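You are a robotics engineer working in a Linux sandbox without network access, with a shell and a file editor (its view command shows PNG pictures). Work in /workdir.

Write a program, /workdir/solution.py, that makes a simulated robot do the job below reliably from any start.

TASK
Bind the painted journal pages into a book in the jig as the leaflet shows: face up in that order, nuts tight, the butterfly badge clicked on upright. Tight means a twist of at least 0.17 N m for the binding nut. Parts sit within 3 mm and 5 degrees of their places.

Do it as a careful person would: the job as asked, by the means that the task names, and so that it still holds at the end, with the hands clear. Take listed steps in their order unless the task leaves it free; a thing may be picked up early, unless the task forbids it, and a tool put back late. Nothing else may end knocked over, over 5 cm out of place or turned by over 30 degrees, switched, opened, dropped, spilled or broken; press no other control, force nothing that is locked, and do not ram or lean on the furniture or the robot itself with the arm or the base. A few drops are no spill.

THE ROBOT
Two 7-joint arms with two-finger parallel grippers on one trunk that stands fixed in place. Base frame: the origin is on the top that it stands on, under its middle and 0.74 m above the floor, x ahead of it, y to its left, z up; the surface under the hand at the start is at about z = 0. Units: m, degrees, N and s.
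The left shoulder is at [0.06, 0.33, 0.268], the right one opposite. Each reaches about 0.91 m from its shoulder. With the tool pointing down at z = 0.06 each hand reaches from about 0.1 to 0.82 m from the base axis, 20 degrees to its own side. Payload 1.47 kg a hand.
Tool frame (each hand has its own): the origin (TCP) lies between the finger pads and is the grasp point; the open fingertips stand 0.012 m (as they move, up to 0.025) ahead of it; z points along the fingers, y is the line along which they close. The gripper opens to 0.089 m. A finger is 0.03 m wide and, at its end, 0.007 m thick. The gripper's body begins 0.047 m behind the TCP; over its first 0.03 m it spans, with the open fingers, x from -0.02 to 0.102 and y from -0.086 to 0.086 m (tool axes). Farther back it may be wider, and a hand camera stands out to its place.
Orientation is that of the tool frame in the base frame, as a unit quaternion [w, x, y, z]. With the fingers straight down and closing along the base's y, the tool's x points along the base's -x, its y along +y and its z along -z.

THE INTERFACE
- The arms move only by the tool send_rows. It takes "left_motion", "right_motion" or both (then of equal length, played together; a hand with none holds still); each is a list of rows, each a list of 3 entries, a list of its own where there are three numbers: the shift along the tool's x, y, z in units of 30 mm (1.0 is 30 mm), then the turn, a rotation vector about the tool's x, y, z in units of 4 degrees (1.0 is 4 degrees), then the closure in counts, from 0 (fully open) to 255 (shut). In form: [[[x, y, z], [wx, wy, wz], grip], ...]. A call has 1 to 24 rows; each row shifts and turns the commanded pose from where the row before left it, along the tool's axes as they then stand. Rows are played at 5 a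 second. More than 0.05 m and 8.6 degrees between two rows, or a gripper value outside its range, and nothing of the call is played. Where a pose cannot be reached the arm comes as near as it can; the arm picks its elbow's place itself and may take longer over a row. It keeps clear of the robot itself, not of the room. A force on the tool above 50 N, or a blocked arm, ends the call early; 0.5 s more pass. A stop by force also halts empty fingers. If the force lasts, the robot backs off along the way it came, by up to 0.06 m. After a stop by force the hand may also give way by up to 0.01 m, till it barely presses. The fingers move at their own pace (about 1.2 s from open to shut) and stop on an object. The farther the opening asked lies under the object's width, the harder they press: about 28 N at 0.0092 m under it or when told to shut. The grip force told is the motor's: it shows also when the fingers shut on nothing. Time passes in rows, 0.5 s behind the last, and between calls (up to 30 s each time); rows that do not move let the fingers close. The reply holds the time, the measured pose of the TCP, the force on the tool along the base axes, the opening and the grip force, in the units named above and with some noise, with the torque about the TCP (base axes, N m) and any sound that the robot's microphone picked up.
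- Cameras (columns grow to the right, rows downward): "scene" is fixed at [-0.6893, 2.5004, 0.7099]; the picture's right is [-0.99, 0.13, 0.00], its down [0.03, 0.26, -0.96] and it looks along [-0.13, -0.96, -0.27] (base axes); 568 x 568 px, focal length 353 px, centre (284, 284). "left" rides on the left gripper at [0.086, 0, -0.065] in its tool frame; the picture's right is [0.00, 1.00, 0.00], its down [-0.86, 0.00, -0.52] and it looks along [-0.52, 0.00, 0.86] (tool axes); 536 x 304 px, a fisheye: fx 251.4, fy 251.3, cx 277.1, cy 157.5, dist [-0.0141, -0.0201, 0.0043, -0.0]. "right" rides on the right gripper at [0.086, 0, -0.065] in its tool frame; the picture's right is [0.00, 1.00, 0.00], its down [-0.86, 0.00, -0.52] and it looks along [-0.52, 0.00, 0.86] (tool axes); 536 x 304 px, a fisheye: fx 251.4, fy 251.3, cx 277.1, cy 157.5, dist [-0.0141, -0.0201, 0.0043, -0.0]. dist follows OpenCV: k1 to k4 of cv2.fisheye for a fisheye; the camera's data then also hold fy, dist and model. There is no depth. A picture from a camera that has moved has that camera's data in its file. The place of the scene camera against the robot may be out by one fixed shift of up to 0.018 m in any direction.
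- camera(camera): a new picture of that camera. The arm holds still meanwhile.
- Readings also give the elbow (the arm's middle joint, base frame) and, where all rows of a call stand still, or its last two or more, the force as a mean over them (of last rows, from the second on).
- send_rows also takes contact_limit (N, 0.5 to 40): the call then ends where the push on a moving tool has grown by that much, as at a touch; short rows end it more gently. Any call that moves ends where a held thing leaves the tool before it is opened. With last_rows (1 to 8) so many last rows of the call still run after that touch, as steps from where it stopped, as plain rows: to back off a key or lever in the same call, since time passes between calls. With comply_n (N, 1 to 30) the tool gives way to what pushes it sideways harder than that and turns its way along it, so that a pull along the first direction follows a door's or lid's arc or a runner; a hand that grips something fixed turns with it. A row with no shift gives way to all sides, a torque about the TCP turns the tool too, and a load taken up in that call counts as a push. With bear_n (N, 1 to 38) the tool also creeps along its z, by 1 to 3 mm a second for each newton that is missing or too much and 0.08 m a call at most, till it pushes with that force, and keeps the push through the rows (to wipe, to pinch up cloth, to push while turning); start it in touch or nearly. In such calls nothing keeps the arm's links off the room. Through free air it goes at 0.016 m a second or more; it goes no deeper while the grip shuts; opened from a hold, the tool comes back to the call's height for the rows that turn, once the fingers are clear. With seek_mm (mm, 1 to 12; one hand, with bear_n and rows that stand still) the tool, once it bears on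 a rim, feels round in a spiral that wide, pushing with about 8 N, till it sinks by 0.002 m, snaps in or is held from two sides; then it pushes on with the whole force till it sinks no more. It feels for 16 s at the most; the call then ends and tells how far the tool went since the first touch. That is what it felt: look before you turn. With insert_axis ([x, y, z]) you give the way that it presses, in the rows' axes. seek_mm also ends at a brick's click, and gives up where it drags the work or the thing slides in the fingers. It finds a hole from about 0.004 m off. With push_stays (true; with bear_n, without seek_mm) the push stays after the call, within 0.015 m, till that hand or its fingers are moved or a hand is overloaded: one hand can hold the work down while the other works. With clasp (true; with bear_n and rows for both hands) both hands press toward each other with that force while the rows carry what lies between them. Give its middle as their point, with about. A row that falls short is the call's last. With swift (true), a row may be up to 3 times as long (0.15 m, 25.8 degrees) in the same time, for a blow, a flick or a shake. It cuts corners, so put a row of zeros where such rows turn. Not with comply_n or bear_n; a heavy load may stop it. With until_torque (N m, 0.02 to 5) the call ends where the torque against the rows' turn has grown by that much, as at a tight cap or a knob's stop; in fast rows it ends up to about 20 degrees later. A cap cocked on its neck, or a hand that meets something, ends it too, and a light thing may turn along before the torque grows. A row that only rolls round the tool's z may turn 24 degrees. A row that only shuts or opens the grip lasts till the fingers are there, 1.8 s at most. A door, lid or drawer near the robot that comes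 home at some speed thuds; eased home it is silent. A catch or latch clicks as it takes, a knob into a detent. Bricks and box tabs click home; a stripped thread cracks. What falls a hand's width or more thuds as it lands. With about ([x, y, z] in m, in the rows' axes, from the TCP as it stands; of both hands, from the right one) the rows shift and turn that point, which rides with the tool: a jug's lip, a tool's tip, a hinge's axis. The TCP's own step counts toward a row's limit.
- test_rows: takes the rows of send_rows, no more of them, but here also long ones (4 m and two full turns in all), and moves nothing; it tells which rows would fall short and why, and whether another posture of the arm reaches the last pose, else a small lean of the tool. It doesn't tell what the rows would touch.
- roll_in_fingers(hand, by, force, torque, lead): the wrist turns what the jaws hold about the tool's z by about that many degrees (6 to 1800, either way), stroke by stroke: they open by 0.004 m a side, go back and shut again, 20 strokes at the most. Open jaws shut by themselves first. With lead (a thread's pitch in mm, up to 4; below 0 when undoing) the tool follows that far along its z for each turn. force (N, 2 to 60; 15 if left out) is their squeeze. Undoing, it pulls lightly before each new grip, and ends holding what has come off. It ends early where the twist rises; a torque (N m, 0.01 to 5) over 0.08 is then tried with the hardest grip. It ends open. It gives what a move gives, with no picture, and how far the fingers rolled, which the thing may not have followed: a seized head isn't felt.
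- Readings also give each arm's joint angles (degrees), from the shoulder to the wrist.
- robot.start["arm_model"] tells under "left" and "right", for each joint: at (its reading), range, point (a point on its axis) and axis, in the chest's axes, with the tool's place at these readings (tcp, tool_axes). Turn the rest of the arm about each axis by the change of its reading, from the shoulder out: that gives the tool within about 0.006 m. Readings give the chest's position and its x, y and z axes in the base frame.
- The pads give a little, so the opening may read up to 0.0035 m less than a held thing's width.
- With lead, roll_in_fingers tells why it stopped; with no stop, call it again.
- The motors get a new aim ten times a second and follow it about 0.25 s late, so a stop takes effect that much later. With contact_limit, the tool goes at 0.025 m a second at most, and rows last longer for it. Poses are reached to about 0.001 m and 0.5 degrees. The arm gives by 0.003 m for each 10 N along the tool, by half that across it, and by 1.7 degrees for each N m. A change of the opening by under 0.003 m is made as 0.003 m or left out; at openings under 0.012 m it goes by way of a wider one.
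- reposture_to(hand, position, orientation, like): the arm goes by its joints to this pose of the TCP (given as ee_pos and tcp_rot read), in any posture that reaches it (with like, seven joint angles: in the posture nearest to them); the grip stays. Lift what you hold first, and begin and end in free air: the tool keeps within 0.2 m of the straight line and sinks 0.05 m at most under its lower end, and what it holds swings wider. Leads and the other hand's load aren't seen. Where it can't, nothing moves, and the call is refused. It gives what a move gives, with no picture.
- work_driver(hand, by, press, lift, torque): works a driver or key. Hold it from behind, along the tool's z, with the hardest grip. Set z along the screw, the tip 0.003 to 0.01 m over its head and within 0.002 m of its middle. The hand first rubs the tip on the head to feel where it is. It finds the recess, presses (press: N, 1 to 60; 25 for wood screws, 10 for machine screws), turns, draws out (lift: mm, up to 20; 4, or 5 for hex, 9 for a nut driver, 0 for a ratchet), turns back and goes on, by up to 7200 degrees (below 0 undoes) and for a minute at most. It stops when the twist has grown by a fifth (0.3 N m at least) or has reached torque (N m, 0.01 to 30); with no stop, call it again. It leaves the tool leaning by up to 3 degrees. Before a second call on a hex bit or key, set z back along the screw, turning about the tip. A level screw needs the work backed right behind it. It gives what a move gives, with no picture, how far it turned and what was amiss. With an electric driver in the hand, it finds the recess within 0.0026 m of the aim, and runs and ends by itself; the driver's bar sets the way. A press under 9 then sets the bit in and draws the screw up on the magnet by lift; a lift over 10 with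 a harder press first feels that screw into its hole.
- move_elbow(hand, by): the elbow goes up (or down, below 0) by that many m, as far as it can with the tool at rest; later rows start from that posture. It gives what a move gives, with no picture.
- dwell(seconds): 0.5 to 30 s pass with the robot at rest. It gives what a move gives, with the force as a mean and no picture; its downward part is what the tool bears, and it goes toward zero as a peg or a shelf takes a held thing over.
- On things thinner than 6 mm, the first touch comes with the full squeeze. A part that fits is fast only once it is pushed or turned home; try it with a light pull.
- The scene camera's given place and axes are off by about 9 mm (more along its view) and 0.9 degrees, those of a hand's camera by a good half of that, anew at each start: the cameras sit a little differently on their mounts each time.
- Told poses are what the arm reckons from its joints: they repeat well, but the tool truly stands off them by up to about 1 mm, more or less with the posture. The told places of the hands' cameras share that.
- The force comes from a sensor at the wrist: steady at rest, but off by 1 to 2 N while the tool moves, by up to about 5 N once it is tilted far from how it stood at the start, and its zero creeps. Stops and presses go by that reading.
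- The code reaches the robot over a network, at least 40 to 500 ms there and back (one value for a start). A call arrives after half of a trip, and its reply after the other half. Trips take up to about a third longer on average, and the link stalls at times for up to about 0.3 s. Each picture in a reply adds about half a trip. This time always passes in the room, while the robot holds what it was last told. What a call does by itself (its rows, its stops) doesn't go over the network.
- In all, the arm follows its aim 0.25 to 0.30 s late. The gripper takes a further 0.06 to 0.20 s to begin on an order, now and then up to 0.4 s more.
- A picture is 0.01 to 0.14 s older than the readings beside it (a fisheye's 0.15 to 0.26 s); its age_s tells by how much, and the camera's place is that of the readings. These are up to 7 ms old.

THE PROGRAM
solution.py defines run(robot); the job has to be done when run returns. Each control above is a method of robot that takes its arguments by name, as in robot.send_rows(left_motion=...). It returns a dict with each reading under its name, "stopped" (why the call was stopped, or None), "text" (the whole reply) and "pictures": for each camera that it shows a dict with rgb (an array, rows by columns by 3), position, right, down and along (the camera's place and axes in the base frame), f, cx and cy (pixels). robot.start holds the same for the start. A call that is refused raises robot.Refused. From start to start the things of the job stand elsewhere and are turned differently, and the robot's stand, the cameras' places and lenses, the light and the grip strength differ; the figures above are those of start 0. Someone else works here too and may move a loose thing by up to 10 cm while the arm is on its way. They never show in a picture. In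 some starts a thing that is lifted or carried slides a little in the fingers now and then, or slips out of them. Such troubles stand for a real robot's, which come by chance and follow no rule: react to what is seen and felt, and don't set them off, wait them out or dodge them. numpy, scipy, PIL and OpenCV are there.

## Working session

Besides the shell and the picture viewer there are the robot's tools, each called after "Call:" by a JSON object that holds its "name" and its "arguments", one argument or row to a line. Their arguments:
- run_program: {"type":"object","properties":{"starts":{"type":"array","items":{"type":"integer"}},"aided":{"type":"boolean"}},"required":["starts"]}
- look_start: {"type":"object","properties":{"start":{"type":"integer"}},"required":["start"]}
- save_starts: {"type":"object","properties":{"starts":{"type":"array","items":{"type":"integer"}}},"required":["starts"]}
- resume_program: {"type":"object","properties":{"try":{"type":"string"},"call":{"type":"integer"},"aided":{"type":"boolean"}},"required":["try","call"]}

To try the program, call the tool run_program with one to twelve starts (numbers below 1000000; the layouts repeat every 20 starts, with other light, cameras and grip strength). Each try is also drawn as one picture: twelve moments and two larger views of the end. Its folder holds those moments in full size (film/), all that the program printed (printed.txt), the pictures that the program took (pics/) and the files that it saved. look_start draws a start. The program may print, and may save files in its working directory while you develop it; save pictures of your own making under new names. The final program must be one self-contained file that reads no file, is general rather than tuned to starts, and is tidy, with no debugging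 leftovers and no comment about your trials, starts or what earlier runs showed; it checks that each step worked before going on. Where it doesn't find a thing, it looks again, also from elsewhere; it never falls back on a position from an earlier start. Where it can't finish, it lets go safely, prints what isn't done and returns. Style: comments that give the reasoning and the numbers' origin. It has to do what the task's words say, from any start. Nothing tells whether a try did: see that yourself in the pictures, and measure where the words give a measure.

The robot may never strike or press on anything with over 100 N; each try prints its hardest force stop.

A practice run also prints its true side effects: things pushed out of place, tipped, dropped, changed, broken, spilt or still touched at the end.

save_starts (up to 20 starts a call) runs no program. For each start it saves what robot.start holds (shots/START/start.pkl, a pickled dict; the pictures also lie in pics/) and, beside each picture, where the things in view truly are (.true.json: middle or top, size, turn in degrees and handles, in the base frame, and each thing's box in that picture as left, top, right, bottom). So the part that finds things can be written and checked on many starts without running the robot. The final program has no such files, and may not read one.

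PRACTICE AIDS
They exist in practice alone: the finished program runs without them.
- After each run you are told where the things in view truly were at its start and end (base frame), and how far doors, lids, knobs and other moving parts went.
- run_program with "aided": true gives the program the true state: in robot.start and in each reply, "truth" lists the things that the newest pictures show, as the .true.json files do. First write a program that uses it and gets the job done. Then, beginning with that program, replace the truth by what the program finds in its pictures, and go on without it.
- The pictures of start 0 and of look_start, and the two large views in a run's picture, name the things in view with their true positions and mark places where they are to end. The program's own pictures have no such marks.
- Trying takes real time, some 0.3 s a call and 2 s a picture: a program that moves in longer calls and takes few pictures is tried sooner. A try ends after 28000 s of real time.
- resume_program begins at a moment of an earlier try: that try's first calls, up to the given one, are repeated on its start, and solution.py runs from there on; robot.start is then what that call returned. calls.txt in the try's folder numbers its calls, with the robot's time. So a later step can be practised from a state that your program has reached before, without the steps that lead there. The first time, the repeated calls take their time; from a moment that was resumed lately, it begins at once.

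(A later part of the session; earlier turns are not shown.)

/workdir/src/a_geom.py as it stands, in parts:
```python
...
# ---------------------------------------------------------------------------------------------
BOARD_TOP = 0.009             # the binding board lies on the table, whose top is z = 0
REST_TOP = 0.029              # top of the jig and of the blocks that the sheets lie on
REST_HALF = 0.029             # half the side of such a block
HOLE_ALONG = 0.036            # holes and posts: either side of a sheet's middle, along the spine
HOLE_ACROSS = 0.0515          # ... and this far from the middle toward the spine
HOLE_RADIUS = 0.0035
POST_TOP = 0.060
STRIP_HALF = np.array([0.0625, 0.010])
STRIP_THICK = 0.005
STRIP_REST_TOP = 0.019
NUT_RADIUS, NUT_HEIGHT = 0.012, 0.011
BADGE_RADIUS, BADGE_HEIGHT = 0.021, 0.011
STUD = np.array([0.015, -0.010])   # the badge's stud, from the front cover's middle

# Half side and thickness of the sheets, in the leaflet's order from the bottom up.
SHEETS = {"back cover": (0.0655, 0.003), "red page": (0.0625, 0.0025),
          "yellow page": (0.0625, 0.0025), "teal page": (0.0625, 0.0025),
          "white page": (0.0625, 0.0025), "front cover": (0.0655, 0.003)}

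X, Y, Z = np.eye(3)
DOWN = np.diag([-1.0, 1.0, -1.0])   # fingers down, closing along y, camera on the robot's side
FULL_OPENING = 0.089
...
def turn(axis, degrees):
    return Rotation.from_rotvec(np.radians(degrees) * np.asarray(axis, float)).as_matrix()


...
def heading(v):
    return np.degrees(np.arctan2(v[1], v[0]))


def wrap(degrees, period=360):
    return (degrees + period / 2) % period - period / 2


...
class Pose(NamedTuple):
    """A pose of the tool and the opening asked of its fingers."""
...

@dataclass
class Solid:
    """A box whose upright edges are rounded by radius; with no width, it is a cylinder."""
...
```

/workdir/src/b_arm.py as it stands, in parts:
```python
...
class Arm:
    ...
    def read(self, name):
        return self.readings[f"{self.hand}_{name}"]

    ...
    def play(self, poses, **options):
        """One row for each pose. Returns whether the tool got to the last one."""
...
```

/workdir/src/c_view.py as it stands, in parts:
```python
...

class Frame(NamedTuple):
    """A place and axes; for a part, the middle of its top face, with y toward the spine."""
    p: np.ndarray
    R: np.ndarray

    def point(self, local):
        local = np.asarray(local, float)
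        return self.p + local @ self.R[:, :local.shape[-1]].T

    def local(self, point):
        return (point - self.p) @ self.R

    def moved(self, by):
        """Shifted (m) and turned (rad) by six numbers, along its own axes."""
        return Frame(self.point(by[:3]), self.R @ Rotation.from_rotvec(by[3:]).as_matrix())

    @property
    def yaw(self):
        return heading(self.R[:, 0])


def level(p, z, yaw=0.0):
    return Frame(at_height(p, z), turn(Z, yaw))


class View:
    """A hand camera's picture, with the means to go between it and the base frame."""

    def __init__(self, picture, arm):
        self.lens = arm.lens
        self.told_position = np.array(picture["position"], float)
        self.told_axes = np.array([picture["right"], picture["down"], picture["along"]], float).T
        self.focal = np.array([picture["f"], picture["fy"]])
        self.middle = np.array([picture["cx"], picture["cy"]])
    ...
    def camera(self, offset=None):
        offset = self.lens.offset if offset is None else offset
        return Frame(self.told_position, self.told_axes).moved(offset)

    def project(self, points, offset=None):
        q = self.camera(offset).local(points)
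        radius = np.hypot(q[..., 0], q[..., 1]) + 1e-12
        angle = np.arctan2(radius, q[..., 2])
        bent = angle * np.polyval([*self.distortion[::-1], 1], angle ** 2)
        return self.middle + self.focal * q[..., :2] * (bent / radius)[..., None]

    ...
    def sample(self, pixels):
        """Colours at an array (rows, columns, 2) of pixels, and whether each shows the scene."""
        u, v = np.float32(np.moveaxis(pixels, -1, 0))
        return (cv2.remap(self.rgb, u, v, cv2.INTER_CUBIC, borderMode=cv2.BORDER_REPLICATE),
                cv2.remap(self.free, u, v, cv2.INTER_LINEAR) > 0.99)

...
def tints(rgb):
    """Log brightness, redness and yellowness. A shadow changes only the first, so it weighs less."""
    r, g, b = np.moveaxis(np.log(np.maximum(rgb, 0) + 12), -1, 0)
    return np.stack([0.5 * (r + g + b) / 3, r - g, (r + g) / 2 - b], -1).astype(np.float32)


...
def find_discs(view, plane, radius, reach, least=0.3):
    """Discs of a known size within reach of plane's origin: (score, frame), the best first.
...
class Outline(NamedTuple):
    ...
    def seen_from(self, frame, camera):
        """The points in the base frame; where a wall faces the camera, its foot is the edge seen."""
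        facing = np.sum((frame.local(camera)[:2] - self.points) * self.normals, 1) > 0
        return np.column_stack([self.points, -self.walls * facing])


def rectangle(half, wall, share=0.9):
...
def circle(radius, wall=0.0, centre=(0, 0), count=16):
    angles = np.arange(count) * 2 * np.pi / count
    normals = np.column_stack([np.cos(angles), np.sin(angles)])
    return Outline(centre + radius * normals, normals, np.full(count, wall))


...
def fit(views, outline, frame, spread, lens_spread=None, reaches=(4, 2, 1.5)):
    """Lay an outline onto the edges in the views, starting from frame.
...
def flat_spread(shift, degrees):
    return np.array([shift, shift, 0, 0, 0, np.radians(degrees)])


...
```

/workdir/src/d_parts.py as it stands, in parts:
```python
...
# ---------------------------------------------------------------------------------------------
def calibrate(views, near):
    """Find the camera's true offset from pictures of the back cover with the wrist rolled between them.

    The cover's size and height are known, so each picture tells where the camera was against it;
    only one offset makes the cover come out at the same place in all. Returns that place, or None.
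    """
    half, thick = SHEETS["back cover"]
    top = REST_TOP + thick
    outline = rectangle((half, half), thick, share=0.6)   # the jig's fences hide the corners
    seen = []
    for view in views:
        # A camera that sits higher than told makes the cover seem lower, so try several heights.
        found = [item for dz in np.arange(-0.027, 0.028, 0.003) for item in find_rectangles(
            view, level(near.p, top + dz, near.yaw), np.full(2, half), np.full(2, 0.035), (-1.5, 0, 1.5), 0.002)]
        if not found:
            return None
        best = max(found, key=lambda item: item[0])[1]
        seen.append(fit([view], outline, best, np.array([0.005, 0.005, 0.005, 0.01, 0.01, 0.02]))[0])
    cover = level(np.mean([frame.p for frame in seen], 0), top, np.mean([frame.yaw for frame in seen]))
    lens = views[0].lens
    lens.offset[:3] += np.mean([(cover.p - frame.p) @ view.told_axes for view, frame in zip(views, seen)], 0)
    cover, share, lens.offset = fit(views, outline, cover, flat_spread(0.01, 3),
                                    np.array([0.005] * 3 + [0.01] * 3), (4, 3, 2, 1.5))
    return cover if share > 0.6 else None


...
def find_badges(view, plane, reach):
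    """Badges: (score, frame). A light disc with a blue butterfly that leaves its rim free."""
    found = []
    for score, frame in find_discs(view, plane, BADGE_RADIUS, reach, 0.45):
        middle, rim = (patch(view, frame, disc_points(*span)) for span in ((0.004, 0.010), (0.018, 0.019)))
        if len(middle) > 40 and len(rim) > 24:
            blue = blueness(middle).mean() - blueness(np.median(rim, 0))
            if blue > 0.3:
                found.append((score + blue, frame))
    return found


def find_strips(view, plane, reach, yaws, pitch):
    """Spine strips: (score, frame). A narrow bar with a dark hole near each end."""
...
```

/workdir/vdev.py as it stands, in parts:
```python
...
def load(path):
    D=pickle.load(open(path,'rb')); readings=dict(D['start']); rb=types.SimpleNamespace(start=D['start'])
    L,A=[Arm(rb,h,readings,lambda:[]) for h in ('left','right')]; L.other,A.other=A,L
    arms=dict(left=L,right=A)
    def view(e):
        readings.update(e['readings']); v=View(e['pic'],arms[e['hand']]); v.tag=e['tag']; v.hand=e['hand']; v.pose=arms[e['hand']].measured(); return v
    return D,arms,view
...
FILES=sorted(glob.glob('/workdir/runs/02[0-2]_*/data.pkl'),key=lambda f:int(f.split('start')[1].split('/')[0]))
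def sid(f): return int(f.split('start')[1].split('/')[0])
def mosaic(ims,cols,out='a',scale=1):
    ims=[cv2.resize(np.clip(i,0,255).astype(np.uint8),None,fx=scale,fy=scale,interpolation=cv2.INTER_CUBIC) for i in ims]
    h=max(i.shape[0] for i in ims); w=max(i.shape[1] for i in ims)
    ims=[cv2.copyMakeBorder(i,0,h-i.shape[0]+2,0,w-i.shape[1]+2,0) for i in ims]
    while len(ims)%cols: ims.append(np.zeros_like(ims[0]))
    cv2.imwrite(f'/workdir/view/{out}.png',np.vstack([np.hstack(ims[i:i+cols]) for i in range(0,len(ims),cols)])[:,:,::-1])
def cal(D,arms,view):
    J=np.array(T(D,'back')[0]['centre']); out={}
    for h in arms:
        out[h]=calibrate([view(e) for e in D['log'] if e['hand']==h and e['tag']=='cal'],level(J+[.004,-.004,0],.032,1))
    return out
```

View /workdir/view/a.png

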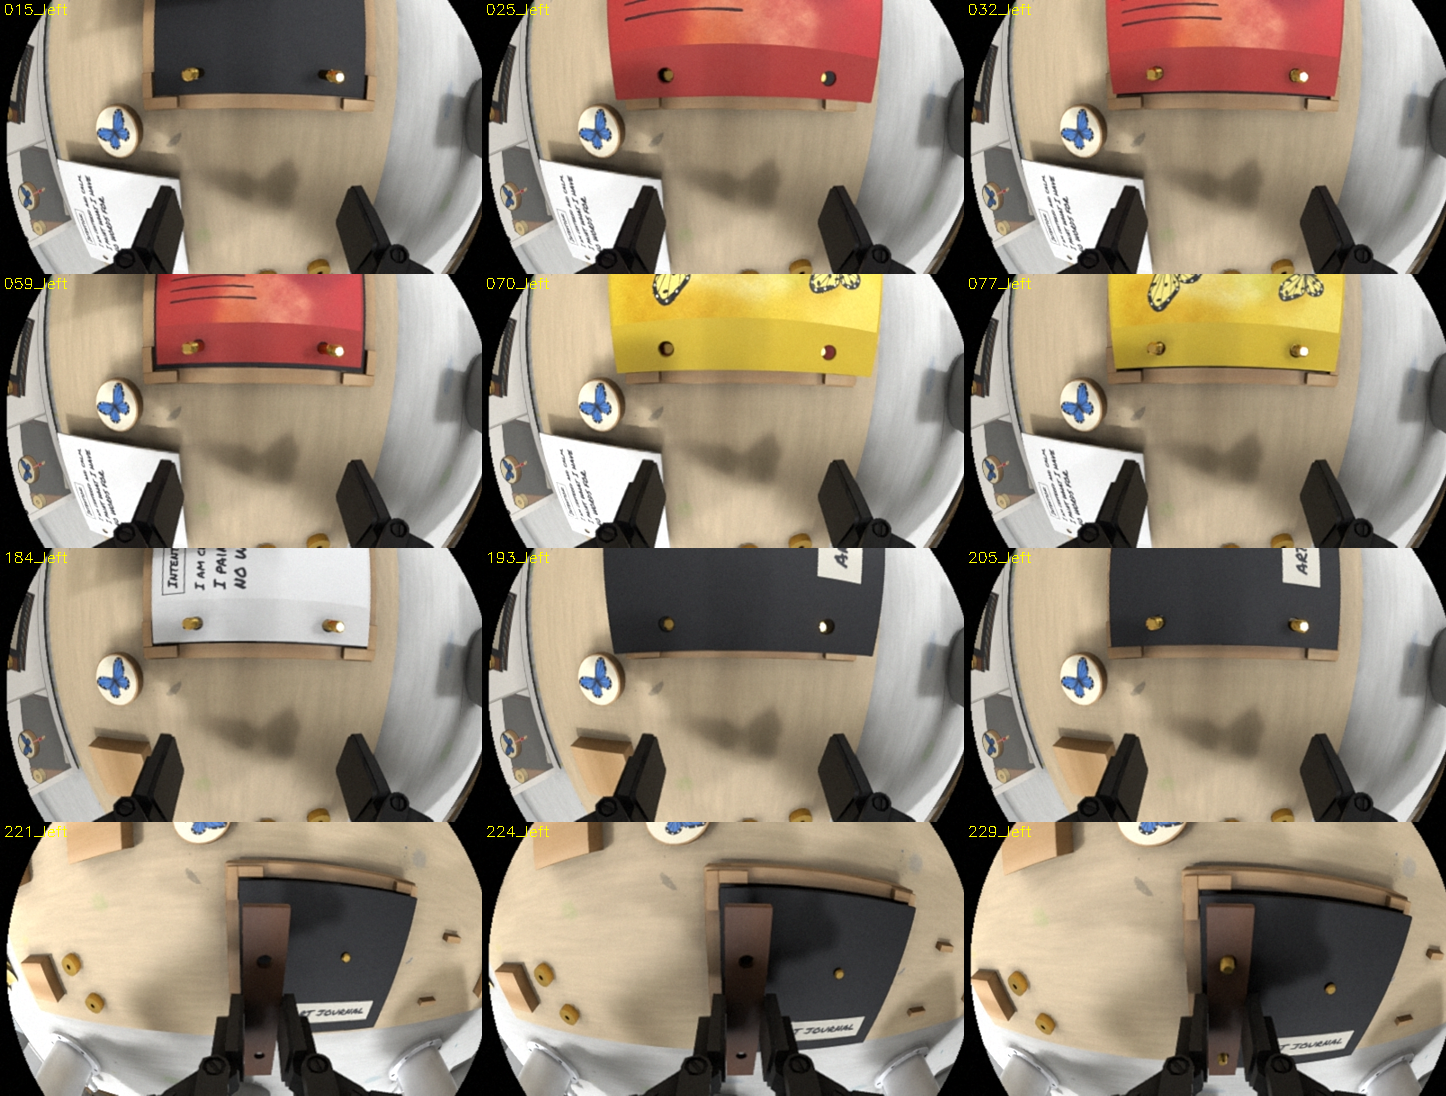

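```bash
cd /workdir && cat > tab3.py <<'E'
import json,numpy as np,collections
G=collections.defaultdict(list)
for s in range(20):
    T={}
    for c in ['scene','left','right']:
        for t in json.load(open(f'shots/{s}/pics/000_{c}.true.json'))['things']: T[t['name']]=t
    J=np.array(T['binding board']['centre'][:2])-[.045,0]
    for n,t in T.items():
        if 'nut' in n or 'badge' in n: continue
        G[n].append([*(np.array(t['centre'][:2])-J),t['centre'][2],t.get('yaw',0),*t['size']])
np.set_printoptions(precision=3,suppress=True,linewidth=170)
for n,v in G.items(): v=np.array(v); print('%-26s'%n,len(v),v.min(0)[:4],v.max(0)[:4],v.max(0)[4:])
E
python3 tab3.py; P=runs/018_start0/pics; ls $P | grep png | tr '\n' ' '; grep -h -o "stopped[^,]*" runs/01[5-9]*/printed.txt | sort | uniq -c; grep -h TXT runs/016*/printed.txt runs/017*/printed.txt | cut -c1-420 | head -14
```

```text
red painted page           20 [ -0.033  -0.335   0.03  -86.   ] [ -0.033  -0.335   0.03  -86.   ] [0.125 0.125 0.002]
yellow butterfly page      20 [  0.123   0.335   0.03  -93.   ] [  0.123   0.335   0.03  -93.   ] [0.125 0.125 0.002]
teal painted page          20 [ -0.033   0.335   0.03  -88.   ] [ -0.033   0.335   0.03  -88.   ] [0.125 0.125 0.002]
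white intention page       20 [  0.123   0.18    0.03  -95.   ] [  0.123   0.18    0.03  -95.   ] [0.125 0.125 0.002]
front cover                20 [  0.123  -0.335   0.033 -87.   ] [  0.123  -0.335   0.033 -87.   ] [0.131 0.131 0.007]
spine strip                20 [ -0.02   -0.17    0.022 -90.   ] [ -0.02   -0.17    0.022 -90.   ] [0.02  0.125 0.005]
small blue canvas          9 [  0.305  -0.51    0.009 -86.   ] [  0.305  -0.51    0.009 -86.   ] [0.15  0.15  0.017]
back cover                 20 [ -0.      0.      0.044 -90.   ] [ -0.      0.      0.044 -90.   ] [0.131 0.131 0.031]
binding board              20 [  0.045   0.      0.018 -90.   ] [  0.045   0.      0.018 -90.   ] [0.83  0.31  0.035]
binding leaflet            20 [  0.312  -0.028   0.133 -90.   ] [  0.316   0.016   0.133 -89.   ] [0.42  0.193 0.265]
small green canvas         1 [   0.305    0.49     0.009 -176.   ] [   0.305    0.49     0.009 -176.   ] [0.15  0.15  0.017]
246_right.png 249_right.png 251_right.png 254_right.png 257_right.png 260_right.png 263_right.png 266_right.png 279_right.png       1 stopped None 276.9
      1 stopped None 279.5
      1 stopped None 279.8
      1 stopped None 282.1
      1 stopped None 284.7
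      1 stopped None 287.3
      1 stopped None 289.9
      1 stopped None 292.5
      1 stopped None 295.1
      1 stopped None 329.3
      1 stopped None 342.3
      1 stopped None 350.0
      1 stopped None 356.2
      1 stopped None 402.6
      1 stopped None 451.2
      1 stopped None 471.8
      1 stopped None 478.0
      1 stopped None 501.6
      1 stopped None 504.3
      1 stopped None 506.9
      1 stopped None 509.5
      1 stopped None 537.3
      1 stopped None 597.6
      1 stopped None 651.3
      1 stopped None 678.1
      1 stopped None 680.7
      1 stopped None 683.3
      1 stopped None 686.0
      2 stopped in row 10 (right hand): the force on the tool changed by as much as was asked; the commanded pose now lies on the row's line
      3 stopped in row 3 (right hand): it sank and bears again
      1 stopped in row 3 (right hand): the held thing left the tool; the commanded pose is now the measured one']
      1 stopped in row 3 (right hand): the torque grew by the amount asked; the commanded pose is now the measured one'] stopped stopped in row 3 (right hand): the torque grew by the amount asked; the commanded pose is now the measured one 451.3
      1 stopped in row 3 (right hand): the torque grew by the amount asked; the commanded pose is now the measured one'] stopped stopped in row 3 (right hand): the torque grew by the amount asked; the commanded pose is now the measured one 653.9
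      1 stopped in row 4 (right hand): the held thing left the tool; the commanded pose is now the measured one']
      1 stopped in row 4 (right hand): the torque grew by the amount asked; the commanded pose is now the measured one'] stopped stopped in row 4 (right hand): the torque grew by the amount asked; the commanded pose is now the measured one 304.2
      1 stopped in row 8 (right hand): the force on the tool changed by as much as was asked; the commanded pose now lies on the row's line
      1 stopped in row 9 (right hand): the force on the tool changed by as much as was asked; the commanded pose now lies on the row's line
      1 stopped it turns too hard
      3 stopped stopped in row 3 (right hand): it sank and bears again
      8 stopped'
      1 stopped: it turns too hard
      1 stopped: the twist at the wrist rose to the torque asked for'] stopped the twist at the wrist rose to the torque asked for 437.0
      1 stopped: the twist at the wrist rose to the torque asked for'] stopped the twist at the wrist rose to the torque asked for 448.7
   TXT ['the right tool went since the first touch: [0.0011, 0.0002, -0.0001]', 'stopped in row 3 (right hand): it sank and bears again, or is held from two sides; the commanded pose is now the measured one'] stopped stopped in row 3 (right hand): it sank and bears again, or is held from two sides; the commanded pose is now the measured one 268.2
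   TXT ['fingers rolled: 1000.0', 'strokes: 7'] stopped None 329.3
   TXT ['fingers rolled: 90.0', 'strokes: 2'] stopped None 350.0
   TXT [] stopped None 356.2
   TXT ['the right tool went since the first touch: [-0.0019, 0.0015, -0.004]', 'stopped in row 3 (right hand): it sank and bears again, or is held from two sides; the commanded pose is now the measured one'] stopped stopped in row 3 (right hand): it sank and bears again, or is held from two sides; the commanded pose is now the measured one 389.9
   TXT ['fingers rolled: 1000.0', 'strokes: 7'] stopped None 451.2
   TXT ['fingers rolled: 90.0', 'strokes: 2'] stopped None 471.8
   TXT [] stopped None 478.0
   TXT [] stopped None 501.6
   TXT [] stopped None 504.3
   TXT [] stopped None 506.9
   TXT [] stopped None 509.5
   TXT ['the right tool went since the first touch: [-0.001, 0.001, -0.0008]'] stopped None 279.8
   TXT ['fingers rolled: 1000.0', 'strokes: 7'] stopped None 342.3
```

```bash
cd /workdir && python3 - <<'E'
import re
a=open('src/a_geom.py').read()
a=a.replace('''BOARD_TOP = 0.009             # the binding board lies on the table, whose top is z = 0
''','''BOARD_TOP = 0.009             # the binding board lies on the table, whose top is z = 0
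BOARD_HALF = np.array([0.155, 0.415])
JIG_ON_BOARD = np.array([-0.045, 0.0])
JIG_HALF, FENCE_TOP = 0.076, 0.035
''')
a=a.replace('''POST_TOP = 0.060
''','''POST_RADIUS, POST_TOP = 0.0025, 0.060
''')
a=a.replace('''STRIP_REST_TOP = 0.019
''','''STRIP_REST_TOP = 0.019        # the strip lies on two small blocks, one under each end
''')
a=a.replace('''STUD = np.array([0.015, -0.010])   # the badge's stud, from the front cover's middle
''','''STUD = np.array([0.015, -0.010])   # the badge's stud, from the front cover's middle
STUD_HEIGHT = 0.004
''')
a=a.replace('''
X, Y, Z = np.eye(3)''','''STRIP, NUT, BADGE = "spine strip", "nut", "badge"
# Width between the fingers and height of the parts that are taken from above.
SMALL_PARTS = {STRIP: (2 * STRIP_HALF[1], STRIP_THICK), NUT: (2 * NUT_RADIUS, NUT_HEIGHT),
               BADGE: (2 * BADGE_RADIUS, BADGE_HEIGHT)}

X, Y, Z = np.eye(3)''')
c=open('src/c_view.py').read()
i=c.index('class Frame(NamedTuple)'); j=c.index('class View:')
frame=c[i:j]; c=c[:i]+c[j:]
frame=frame.replace('''    @property
    def yaw''','''    def in_hand(self, tool):
        """This frame in the tool's axes: how the part is gripped."""
        return Frame((self.p - tool.p) @ tool.R, tool.R.T @ self.R)

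    def carried_by(self, tool):
        """For a grip: where the part is with the tool at that pose."""
        return Frame(tool.p + tool.R @ self.p, tool.R @ self.R)

    def tool_for(self, part):
        """For a grip: the pose of the tool that puts the part there."""
        R = part.R @ self.R.T
        return Pose(part.p - R @ self.p, R)

    @property
    def yaw''')
a=a.replace('@dataclass\nclass Solid',frame+'@dataclass\nclass Solid')
open('src/a_geom.py','w').write(a); open('src/c_view.py','w').write(c)
E
cat >> src/d_parts.py <<'E'


def outline_of(name):
    if name == NUT:
        return circle(NUT_RADIUS, NUT_HEIGHT, count=32)
    if name == BADGE:
        return circle(BADGE_RADIUS, BADGE_HEIGHT, count=48)
    if name == STRIP:
        half, thick, across = STRIP_HALF, STRIP_THICK, 0.0
    else:
        half, thick, across = np.full(2, SHEETS[name][0]), SHEETS[name][1], HOLE_ACROSS
    # Seen from above, a hole's edge is its upper rim all round.
    holes = [circle(HOLE_RADIUS, centre=(x, across), count=12) for x in (-HOLE_ALONG, HOLE_ALONG)]
    return rectangle(half, thick) + holes[0] + holes[1]


def fit_posts(views, book):
    """Where the book's middle lies by the posts, against which the back cover has 1 mm of play.

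    Only the far side of a post's top stands out against the cover; the near side runs into its shank.
    """
    near, far = (circle(POST_RADIUS, 0.011, (x, HOLE_ACROSS), 24) for x in (-HOLE_ALONG, HOLE_ALONG))
    frame, share, _ = fit(views, near + far, level(book.p, POST_TOP, book.yaw), flat_spread(0.0015, 1), reaches=(3, 2, 1.5))
    return frame if share > 0.35 else None


def butterfly_heading(view, frame):
    """The frame turned so that its x points where the butterfly's head does.

    The butterfly's mirror line gives the direction; its fore wings reach out farther than the hind
    ones, which tells head from tail.
    """
    count, radii = 360, np.arange(0.004, 0.0185, 0.001)
    ways = circle(1, count=count).normals
    rgb, _ = view.sample(view.project(frame.point(radii[:, None, None] * ways)))
    colour = tints(rgb)
    wings = np.minimum(np.linalg.norm(colour - np.median(colour[-1], 0), axis=-1), 0.5) * radii[:, None]
    rough = heading((wings * radii[:, None] ** 2).sum(0) @ ways)
    # A ring folded onto itself about the angle a gives the ring's convolution with itself at 2a.
    likeness = np.fft.irfft((np.fft.rfft(wings) ** 2).sum(0))
    doubled = np.arange(round(2 * rough) - 70, round(2 * rough) + 71)
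    return Frame(frame.p, frame.R @ turn(Z, doubled[np.argmax(likeness[doubled % count])] / 2))
E
cat > v7.py <<'E'
from vdev import *
C=pickle.load(open('cal.pkl','rb')); ims=[]
for f in FILES:
    D,arms,view=load(f)
    Fs=cal(D,arms,view); J=np.array(T(D,'back')[0]['centre']); o='%2d'%sid(f)
    for h in arms:
        vs=[view(e) for e in D['log'] if e['hand']==h and e['tag']=='cal']
        P=fit_posts(vs,Fs[h]); o+=' | %s posts'%h[0]+(' None' if P is None else ' %s %.2f'%(((P.p-J)[:2]*1000).round(1),P.yaw))
    vs=[view(e) for e in D['log'] if e['tag']=='survey']
    B,s,_=fit(vs,rectangle(BOARD_HALF,BOARD_TOP),level(Fs['left'].point(-JIG_ON_BOARD),BOARD_TOP,Fs['left'].yaw),flat_spread(.002,1))
    o+=' | board %s %.2f %.2f'%(((B.point(JIG_ON_BOARD)-J)[:2]*1000).round(1),B.yaw,s)
    for e in D['log']:
        v=view(e)
        if 'badge' in e['tag']:
            t=T(D,'badge')[0]; s,F=max(find_badges(v,level(t['centre'],.02),(.1,.1)),key=lambda a:a[0]); G,sh,_=fit([v],outline_of(BADGE),F,flat_spread(.002,0)); G=butterfly_heading(v,G)
            o+=' | badge %s %.1f sh %.2f'%(((G.p-t['centre'])[:2]*1000).round(1),wrap(G.yaw-t['yaw']-90),sh)
        if 'strip' in e['tag']:
            t=T(D,'strip')[0]; s,F=max(find_strips(v,level(t['centre'],.024),np.array([.04,.04]),np.arange(-9,10,3),.0015),key=lambda a:a[0]); G,sh,_=fit([v],outline_of(STRIP),F,flat_spread(.002,2))
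            o+=' | strip %s %.1f sh %.2f'%(((G.p-t['centre'])[:2]*1000).round(1),wrap(G.yaw-t['yaw']-90),sh)
    print(o)
E
python3 v7.py
```

```text
 0 | l posts [0.6 1.8] -0.25 | r posts [0.6 1.1] 0.20 | board [-1.7 -0. ] -0.41 0.39 | strip [0.  0.8] -0.4 sh 0.70 | badge [-0.5  1. ] 0.5 sh 0.31
 1 | l posts [-0.2  1.8] -0.59 | r posts [-0.3  0.5] -0.29 | board [0.3 2.7] -0.06 0.44 | strip [-0.2  0.3] -0.2 sh 0.83 | badge [-1.8 -1.4] -3.5 sh 0.33
 2 | l posts [1.6 0.9] 0.15 | r posts [0.1 1. ] 0.14 | board [2.2 3. ] 0.21 0.36 | strip [ 1.5 -0.1] 0.1 sh 0.71 | badge [0.6 1.8] 6.0 sh 0.38
 3 | l posts [-0.2  0.7] -1.23 | r posts [-0.3  0.4] -0.19 | board [-0.1  0.1] -0.64 0.39 | strip [ 0.4 -0.7] -0.6 sh 0.75 | badge [-0.2 -1.7] 0.0 sh 0.33
 4 | l posts [-1.   0.9] 0.10 | r posts [-0.6  2.1] 0.40 | board [0.3 0.4] 0.24 0.39 | strip [-1.   0.1] 0.2 sh 0.75 | badge [-1.2  2.1] -74.0 sh 0.31
 5 | l posts [-0.4  1.3] 0.62 | r posts [0.1 0.7] -0.17 | board [0.4 0.7] 0.58 0.27 | strip [-0.9  0.8] 0.7 sh 0.68 | badge [-0.5 -1.1] 2.5 sh 0.40
 7 | l posts [-0.6  1.2] 0.14 | r posts [-1.4  2. ] 0.22 | board [-0.  -2.9] 0.17 0.33 | strip [0.  0.5] 0.3 sh 0.58 | badge [-1.9  1.1] -3.5 sh 0.31
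 8 | l posts [-0.6  1.1] -0.11 | r posts [0.6 1.7] -0.10 | board [-1.4  1.8] -0.35 0.34 | strip [-1.2  0.9] -0.3 sh 0.69 | badge [-0.6  0.3] 100.0 sh 0.30
 9 | l posts [0.7 0.4] -0.09 | r posts [0.2 0.3] 0.95 | board [ 0.8 -1.2] -0.03 0.39 | strip [ 1.  -0.1] 0.1 sh 0.79 | badge [1.2 1. ] -10.0 sh 0.35
11 | l posts [0.2 1.2] 0.45 | r posts [0.6 0.8] 0.34 | board [2.4 0.8] 0.55 0.38 | strip [0.  0.7] 0.6 sh 0.72 | badge [-0.3 -1.1] 0.0 sh 0.30
12 | l posts [-0.4  1.1] 0.04 | r posts [-0.1  1.3] -0.34 | board [0.4 0.5] 0.23 0.35 | strip [-1.1 -0. ] 0.1 sh 0.74 | badge [ 1.6 -0.4] -7.0 sh 0.30
14 | l posts [0.9 1.2] 0.19 | r posts [0.5 0.6] -0.47 | board [1.9 0.2] 0.27 0.36 | strip [1.  0.6] 0.2 sh 0.67 | badge [-0.6  0.2] -1.0 sh 0.29
```

```bash
cd /workdir && grep -h TRUE runs/013_start0/printed.txt | awk '{$1="";print}' | grep -E "0\.0(3[3-9]|4[0-9])\]" | uniq | tail -22; cat >> vdev.py <<'E'
def overlay(v,outline,F,half=60,sc=4,off=None):
    px=v.project(F.point(outline.seen_from(F,v.camera().p))); c=px.mean(0).astype(int)
    big=cv2.resize(np.clip(v.rgb,0,255).astype(np.uint8),None,fx=sc,fy=sc,interpolation=cv2.INTER_CUBIC)
    for p in px: cv2.circle(big,tuple(int(round(x)) for x in (p+.5)*sc-.5),1,(0,255,0),-1)
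    if half is None: return big
    big=cv2.copyMakeBorder(big,half*sc,half*sc,half*sc,half*sc,0); c=np.clip(c,0,[535,303])
    return big[c[1]*sc:(c[1]+2*half)*sc,c[0]*sc:(c[0]+2*half)*sc]
E
cat > v8.py <<'E'
from vdev import *
ims=[]; big=[]
for f in FILES[:5]:
    D,arms,view=load(f)
    Fs=cal(D,arms,view); J=np.array(T(D,'back')[0]['centre'])
    for e in D['log']:
        if 'badge' in e['tag']:
            v=view(e); t=T(D,'badge')[0]; ims.append(overlay(v,outline_of(BADGE),level(t['centre'],.02),45,3))
    if len(big)<2:
        v=[view(e) for e in D['log'] if e['tag']=='survey'][1+len(big)*4]
        big.append(overlay(v,rectangle(BOARD_HALF,BOARD_TOP),level(J+[.045,0,0],BOARD_TOP),None,2)[:,200:880])
mosaic(ims,5); mosaic(big,2,'b')
a=cv2.imread('view/a.png'); b=cv2.imread('view/b.png'); w=min(a.shape[1],b.shape[1]); cv2.imwrite('view/a.png',np.vstack([a[:,:w],b[:,:w]]))
E
python3 v8.py
```

```text
 back cover [0.286, -0.07, 0.044] -90.0 0 [0.029, 0.06]
 yellow butterfly page [0.41, 0.272, 0.038] -93.0 18 [0.016, 0.06]
 yellow butterfly page [0.41, 0.275, 0.041] -93.0 26 [0.012, 0.07]
 yellow butterfly page [0.285, -0.069, 0.049] -90.0 12 [0.034, 0.064]
 yellow butterfly page [0.285, -0.069, 0.045] -90.0 8 [0.034, 0.055]
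 yellow butterfly page [0.285, -0.07, 0.036] -90.0 0 [0.035, 0.037]
 back cover [0.286, -0.07, 0.044] -90.0 0 [0.029, 0.06]
 teal painted page [0.252, 0.273, 0.037] -87.0 16 [0.017, 0.056]
 teal painted page [0.252, 0.276, 0.039] -87.0 24 [0.013, 0.066]
 teal painted page [0.286, -0.069, 0.045] -90.0 7 [0.037, 0.054]
 teal painted page [0.286, -0.07, 0.038] -90.0 0 [0.037, 0.04]
 back cover [0.286, -0.07, 0.044] -90.0 0 [0.029, 0.06]
 white intention page [0.409, 0.117, 0.037] -94.0 17 [0.017, 0.058]
 white intention page [0.409, 0.12, 0.041] -94.0 25 [0.013, 0.068]
 white intention page [0.286, -0.069, 0.047] -90.0 6 [0.039, 0.055]
 white intention page [0.286, -0.069, 0.041] -90.0 0 [0.039, 0.042]
 back cover [0.286, -0.07, 0.044] -90.0 0 [0.029, 0.06]
 front cover [0.409, -0.405, 0.033] -87.0 0 [0.029, 0.036]
 front cover [0.408, -0.397, 0.043] -87.0 23 [0.014, 0.071]
 front cover [0.286, -0.07, 0.045] -90.0 0 [0.042, 0.049]
 back cover [0.286, -0.07, 0.044] -90.0 0 [0.029, 0.06]
 spine strip [0.286, -0.018, 0.047] -90.0 0 [0.045, 0.05]
```

View /workdir/view/a.png

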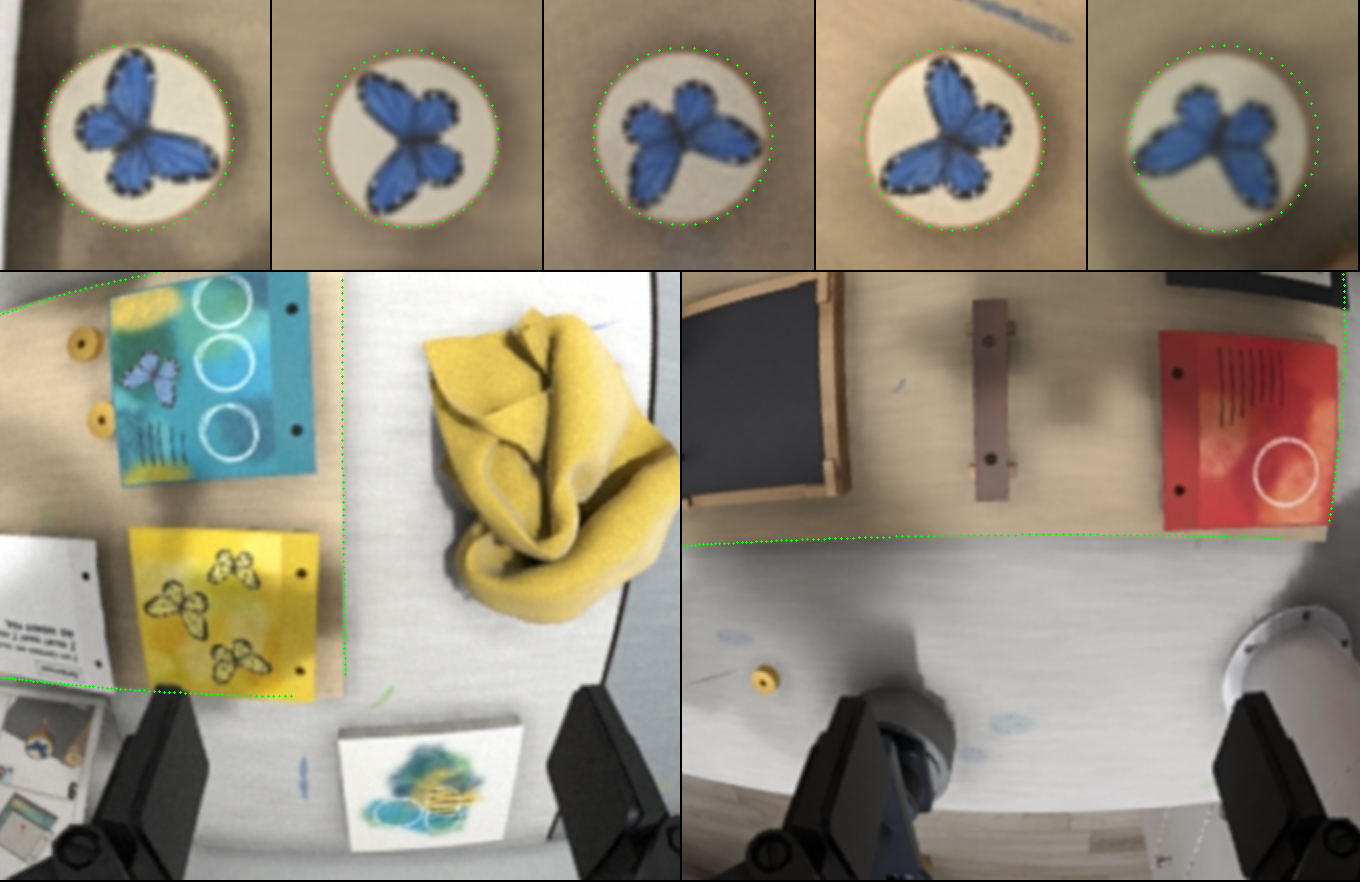

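```bash
cd /workdir && cat > v9.py <<'E'
from vdev import *
import collections
R=collections.defaultdict(list)
for f in FILES:
    D,arms,view=load(f)
    Fs=cal(D,arms,view); J=np.array(T(D,'back')[0]['centre'])
    for e in D['log']:
        if 'page' in e['tag']:
            v=view(e); t=T(D,e['tag'])[0]
            G,s,_=fit([v],rectangle([.0625,.0625],.0025),level(t['centre'],.0315,t['yaw']+90),np.array([.003,.003,.003,.02,.02,.02]))
            H,s,_=fit([v],circle(.0035,centre=(-.036,.0515))+circle(.0035,centre=(.036,.0515)),G,flat_spread(.003,0))
            R[e['tag']].append(G.local(H.p)[:2]*1000)
        if 'badge' in e['tag']:
            v=view(e); t=T(D,'badge')[0]; s,F=max(find_badges(v,level(t['centre'],.02),(.1,.1)),key=lambda a:a[0])
            o=''
            for r in (.0195,.02,.0205):
                G,sh,_=fit([v],circle(r,count=48),F,flat_spread(.002,0)); G=butterfly_heading(v,G)
                o+=' | %s %.1f sh %.2f'%(((G.p-t['centre'])[:2]*1000).round(1),wrap(G.yaw-t['yaw']-90),sh)
            print(sid(f),o)
for k,v in R.items(): print(k,np.mean(v,0),np.std(v,0))
E
python3 v9.py
```

```text
0  | [0.3 1.1] -1.0 sh 0.52 | [0.4 0.5] -0.5 sh 0.83 | [-0.1  0.5] 0.5 sh 0.58
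1  | [-0.3 -1. ] 0.5 sh 0.58 | [-0.6 -0.7] 0.0 sh 0.78 | [-1.3 -1.4] -2.0 sh 0.39
2  | [0.4 0.6] 0.0 sh 0.76 | [-0.1  0.6] 0.0 sh 0.78 | [-0.5  1.2] 69.0 sh 0.39
3  | [-0.4 -0.5] 0.0 sh 0.79 | [-0.3 -0.3] 0.0 sh 0.85 | [-0.1 -1.1] 0.0 sh 0.35
4  | [-1.1  1.8] -76.5 sh 0.45 | [-0.2  1.9] 1.0 sh 0.76 | [-0.8  1.8] -79.0 sh 0.53
5  | [-0.2 -0. ] 1.0 sh 0.59 | [0.1 0.3] 0.5 sh 0.84 | [0.7 0.4] 1.0 sh 0.39
7  | [-0.9  0.5] -0.5 sh 0.60 | [-0.5  0.7] -0.5 sh 0.82 | [-0.4  1.4] -1.0 sh 0.47
8  | [0.5 1.4] 0.5 sh 0.53 | [0.3 1. ] 0.5 sh 0.72 | [0.  0.4] 1.0 sh 0.49
9  | [ 0.4 -0.1] 0.5 sh 0.79 | [0.5 0.1] 0.0 sh 0.81 | [0.7 0.7] -1.5 sh 0.41
11  | [ 0.3 -0.4] 0.0 sh 0.64 | [ 0.7 -0.2] 0.0 sh 0.72 | [ 0.1 -0.8] 0.0 sh 0.39
12  | [0.2 0.1] 1.0 sh 0.47 | [ 0.4 -0.2] 0.5 sh 0.60 | [1.3 0.3] -1.0 sh 0.37
14  | [ 0.3 -0.2] 0.0 sh 0.70 | [ 0.6 -0.2] 0.0 sh 0.78 | [0.  0.3] -1.5 sh 0.41
red painted page [0.0022 1.0507] [0.1496 0.2475]
yellow butterfly page [0.0571 1.1438] [0.087  0.0893]
teal painted page [0.0185 0.6363] [0.2651 0.2285]
white intention page [-0.0661  1.0354] [0.0674 0.074 ]
```

```bash
cd /workdir && python3 - <<'E'
a=open('src/a_geom.py').read()
a=a.replace('HOLE_ACROSS = 0.0515 ','HOLE_ACROSS = 0.0525 ').replace('BADGE_RADIUS, BADGE_HEIGHT = 0.021, 0.011\n','BADGE_RADIUS, BADGE_HEIGHT = 0.021, 0.011\nBADGE_FACE = 0.020            # radius of its light face; the wooden rim blends into the board\n')
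open('src/a_geom.py','w').write(a)
d=open('src/d_parts.py').read()
i=d.index('    count, radii = 360')
d=d[:i]+'''    count, radii = 360, np.arange(0.004, 0.0175, 0.001)
    ways = circle(1, count=count).normals
    colour = tints(view.sample(view.project(frame.point(radii[:, None, None] * ways)))[0])
    face = np.median(colour[colour[..., 0] >= np.percentile(colour[..., 0], 70)], 0)
    wings = np.minimum(np.linalg.norm(colour - face, axis=-1), 0.5) * radii[:, None]
    # A ring folded onto itself about the angle a gives the ring's convolution with itself at 2a.
    line = np.argmax(np.fft.irfft((np.fft.rfft(wings) ** 2).sum(0))) / 2
    forward = wings[radii > 0.012].sum(0) @ ways @ turn(Z, line)[:2, 0] > 0
    return Frame(frame.p, frame.R @ turn(Z, line if forward else line + 180))
'''
d=d.replace('return circle(BADGE_RADIUS, BADGE_HEIGHT, count=48)','return circle(BADGE_FACE, count=48)').replace('find_discs(view, plane, BADGE_RADIUS, reach, 0.45)','find_discs(view, plane, BADGE_FACE, reach, 0.45)').replace('(0.018, 0.019)','(0.017, 0.0185)')
d=d.replace('def calibrate(views, near):','def calibrate(views, near, more_views):')
d=d.replace('''    cover, share, lens.offset = fit(views, outline, cover, flat_spread(0.01, 3),
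                                    np.array([0.005] * 3 + [0.01] * 3), (4, 3, 2, 1.5))
    return cover if share > 0.6 else None''','''    lens_spread = np.array([0.005] * 3 + [0.01] * 3)
    cover, share, lens.offset = fit(views, outline, cover, flat_spread(0.01, 3), lens_spread, (4, 3, 2, 1.5))
    if share < 0.6:
        return None
    # Rolling cannot tell a turned cover from a camera turned round the wrist; views from elsewhere can.
    cover, _, lens.offset = fit(views + more_views, outline, cover, flat_spread(0.002, 1), lens_spread, (3, 2, 2))
    return cover''')
open('src/d_parts.py','w').write(d)
v=open('vdev.py').read()
v=v.replace("level(J+[.004,-.004,0],.032,1))","level(J+[.004,-.004,0],.032,1),[view(e) for e in D['log'] if e['hand']==h and e['tag']=='survey'])")
open('vdev.py','w').write(v)
E
sed -i 's/flat_spread(.002,1))$/flat_spread(.002,1),reaches=(5,4,4))/' v7.py; python3 v7.py
```

```text
 0 | l posts [0.5 0.9] 0.18 | r posts [0.6 0.1] 0.06 | board [ 0.7 -0.2] 0.18 0.39 | strip [0.1 1. ] 0.1 sh 0.70 | badge [0.5 0.3] -0.5 sh 0.87
 1 | l posts [-0.2  0.9] -0.45 | r posts [-0.3 -0.4] -0.26 | board [0.3 2.9] 0.04 0.40 | strip [-0.3  0.3] -0.1 sh 0.80 | badge [-0.7 -0.6] 0.0 sh 0.83
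 2 | l posts [1.5 0.1] 0.16 | r posts [-0.   0.1] 0.13 | board [2.1 3.2] 0.25 0.36 | strip [ 1.5 -0.1] 0.1 sh 0.78 | badge [-0.1  0.5] 0.5 sh 0.78
 3 | l posts [-0.3 -0.3] -0.66 | r posts [-0.3 -0.6] -0.07 | board [0.4 0.3] -0.02 0.45 | strip [ 0.2 -0.4] -0.1 sh 0.77 | badge [-0.3 -0.4] 0.0 sh 0.83
 4 | l posts [-0.9 -0.1] -0.16 | r posts [-0.4  1.3] 0.12 | board [-0.3  0.5] 0.11 0.35 | strip [-1.  -0.2] -0.1 sh 0.76 | badge [-0.1  1.9] 0.5 sh 0.72
 5 | l posts [-0.4  0.3] -0.04 | r posts [ 0.  -0.4] -0.46 | board [-0.8  1.9] -0.09 0.44 | strip [-1.1  0.5] 0.1 sh 0.69 | badge [0.  0.2] 0.5 sh 0.72
 7 | l posts [-0.5  0.4] 0.09 | r posts [-1.3  1. ] 0.12 | board [-0.7 -3.4] 0.03 0.31 | strip [-0.1  0.4] 0.1 sh 0.57 | badge [-0.6  0.6] -0.5 sh 0.74
 8 | l posts [-0.7  0.2] -0.08 | r posts [0.5 0.8] -0.14 | board [-0.6  1.9] -0.10 0.37 | strip [-1.2  0.8] -0.0 sh 0.67 | badge [0.4 1. ] 0.5 sh 0.76
 9 | l posts [ 0.7 -0.6] -0.16 | r posts [ 0.3 -0.7] 0.34 | board [ 1.3 -1.4] 0.20 0.37 | strip [ 1.  -0.2] 0.0 sh 0.79 | badge [ 0.1 -0.1] 0.0 sh 0.93
11 | l posts [0.2 0.2] -0.08 | r posts [ 0.7 -0.1] 0.24 | board [0.7 0.1] -0.01 0.36 | strip [-0.1  0.6] 0.0 sh 0.70 | badge [ 0.6 -0.4] -0.5 sh 0.80
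12 | l posts [-0.3  0.2] -0.04 | r posts [-0.2  0.3] -0.64 | board [-0.   0.8] 0.06 0.33 | strip [-1.1 -0.1] -0.0 sh 0.76 | badge [ 0.5 -0.2] 0.5 sh 0.70
14 | l posts [0.8 0.3] -0.11 | r posts [ 1.1 -0. ] 0.34 | board [ 1.4 -0.1] 0.15 0.35 | strip [0.9 0.5] -0.0 sh 0.64 | badge [ 0.6 -0.1] 0.0 sh 0.80
```

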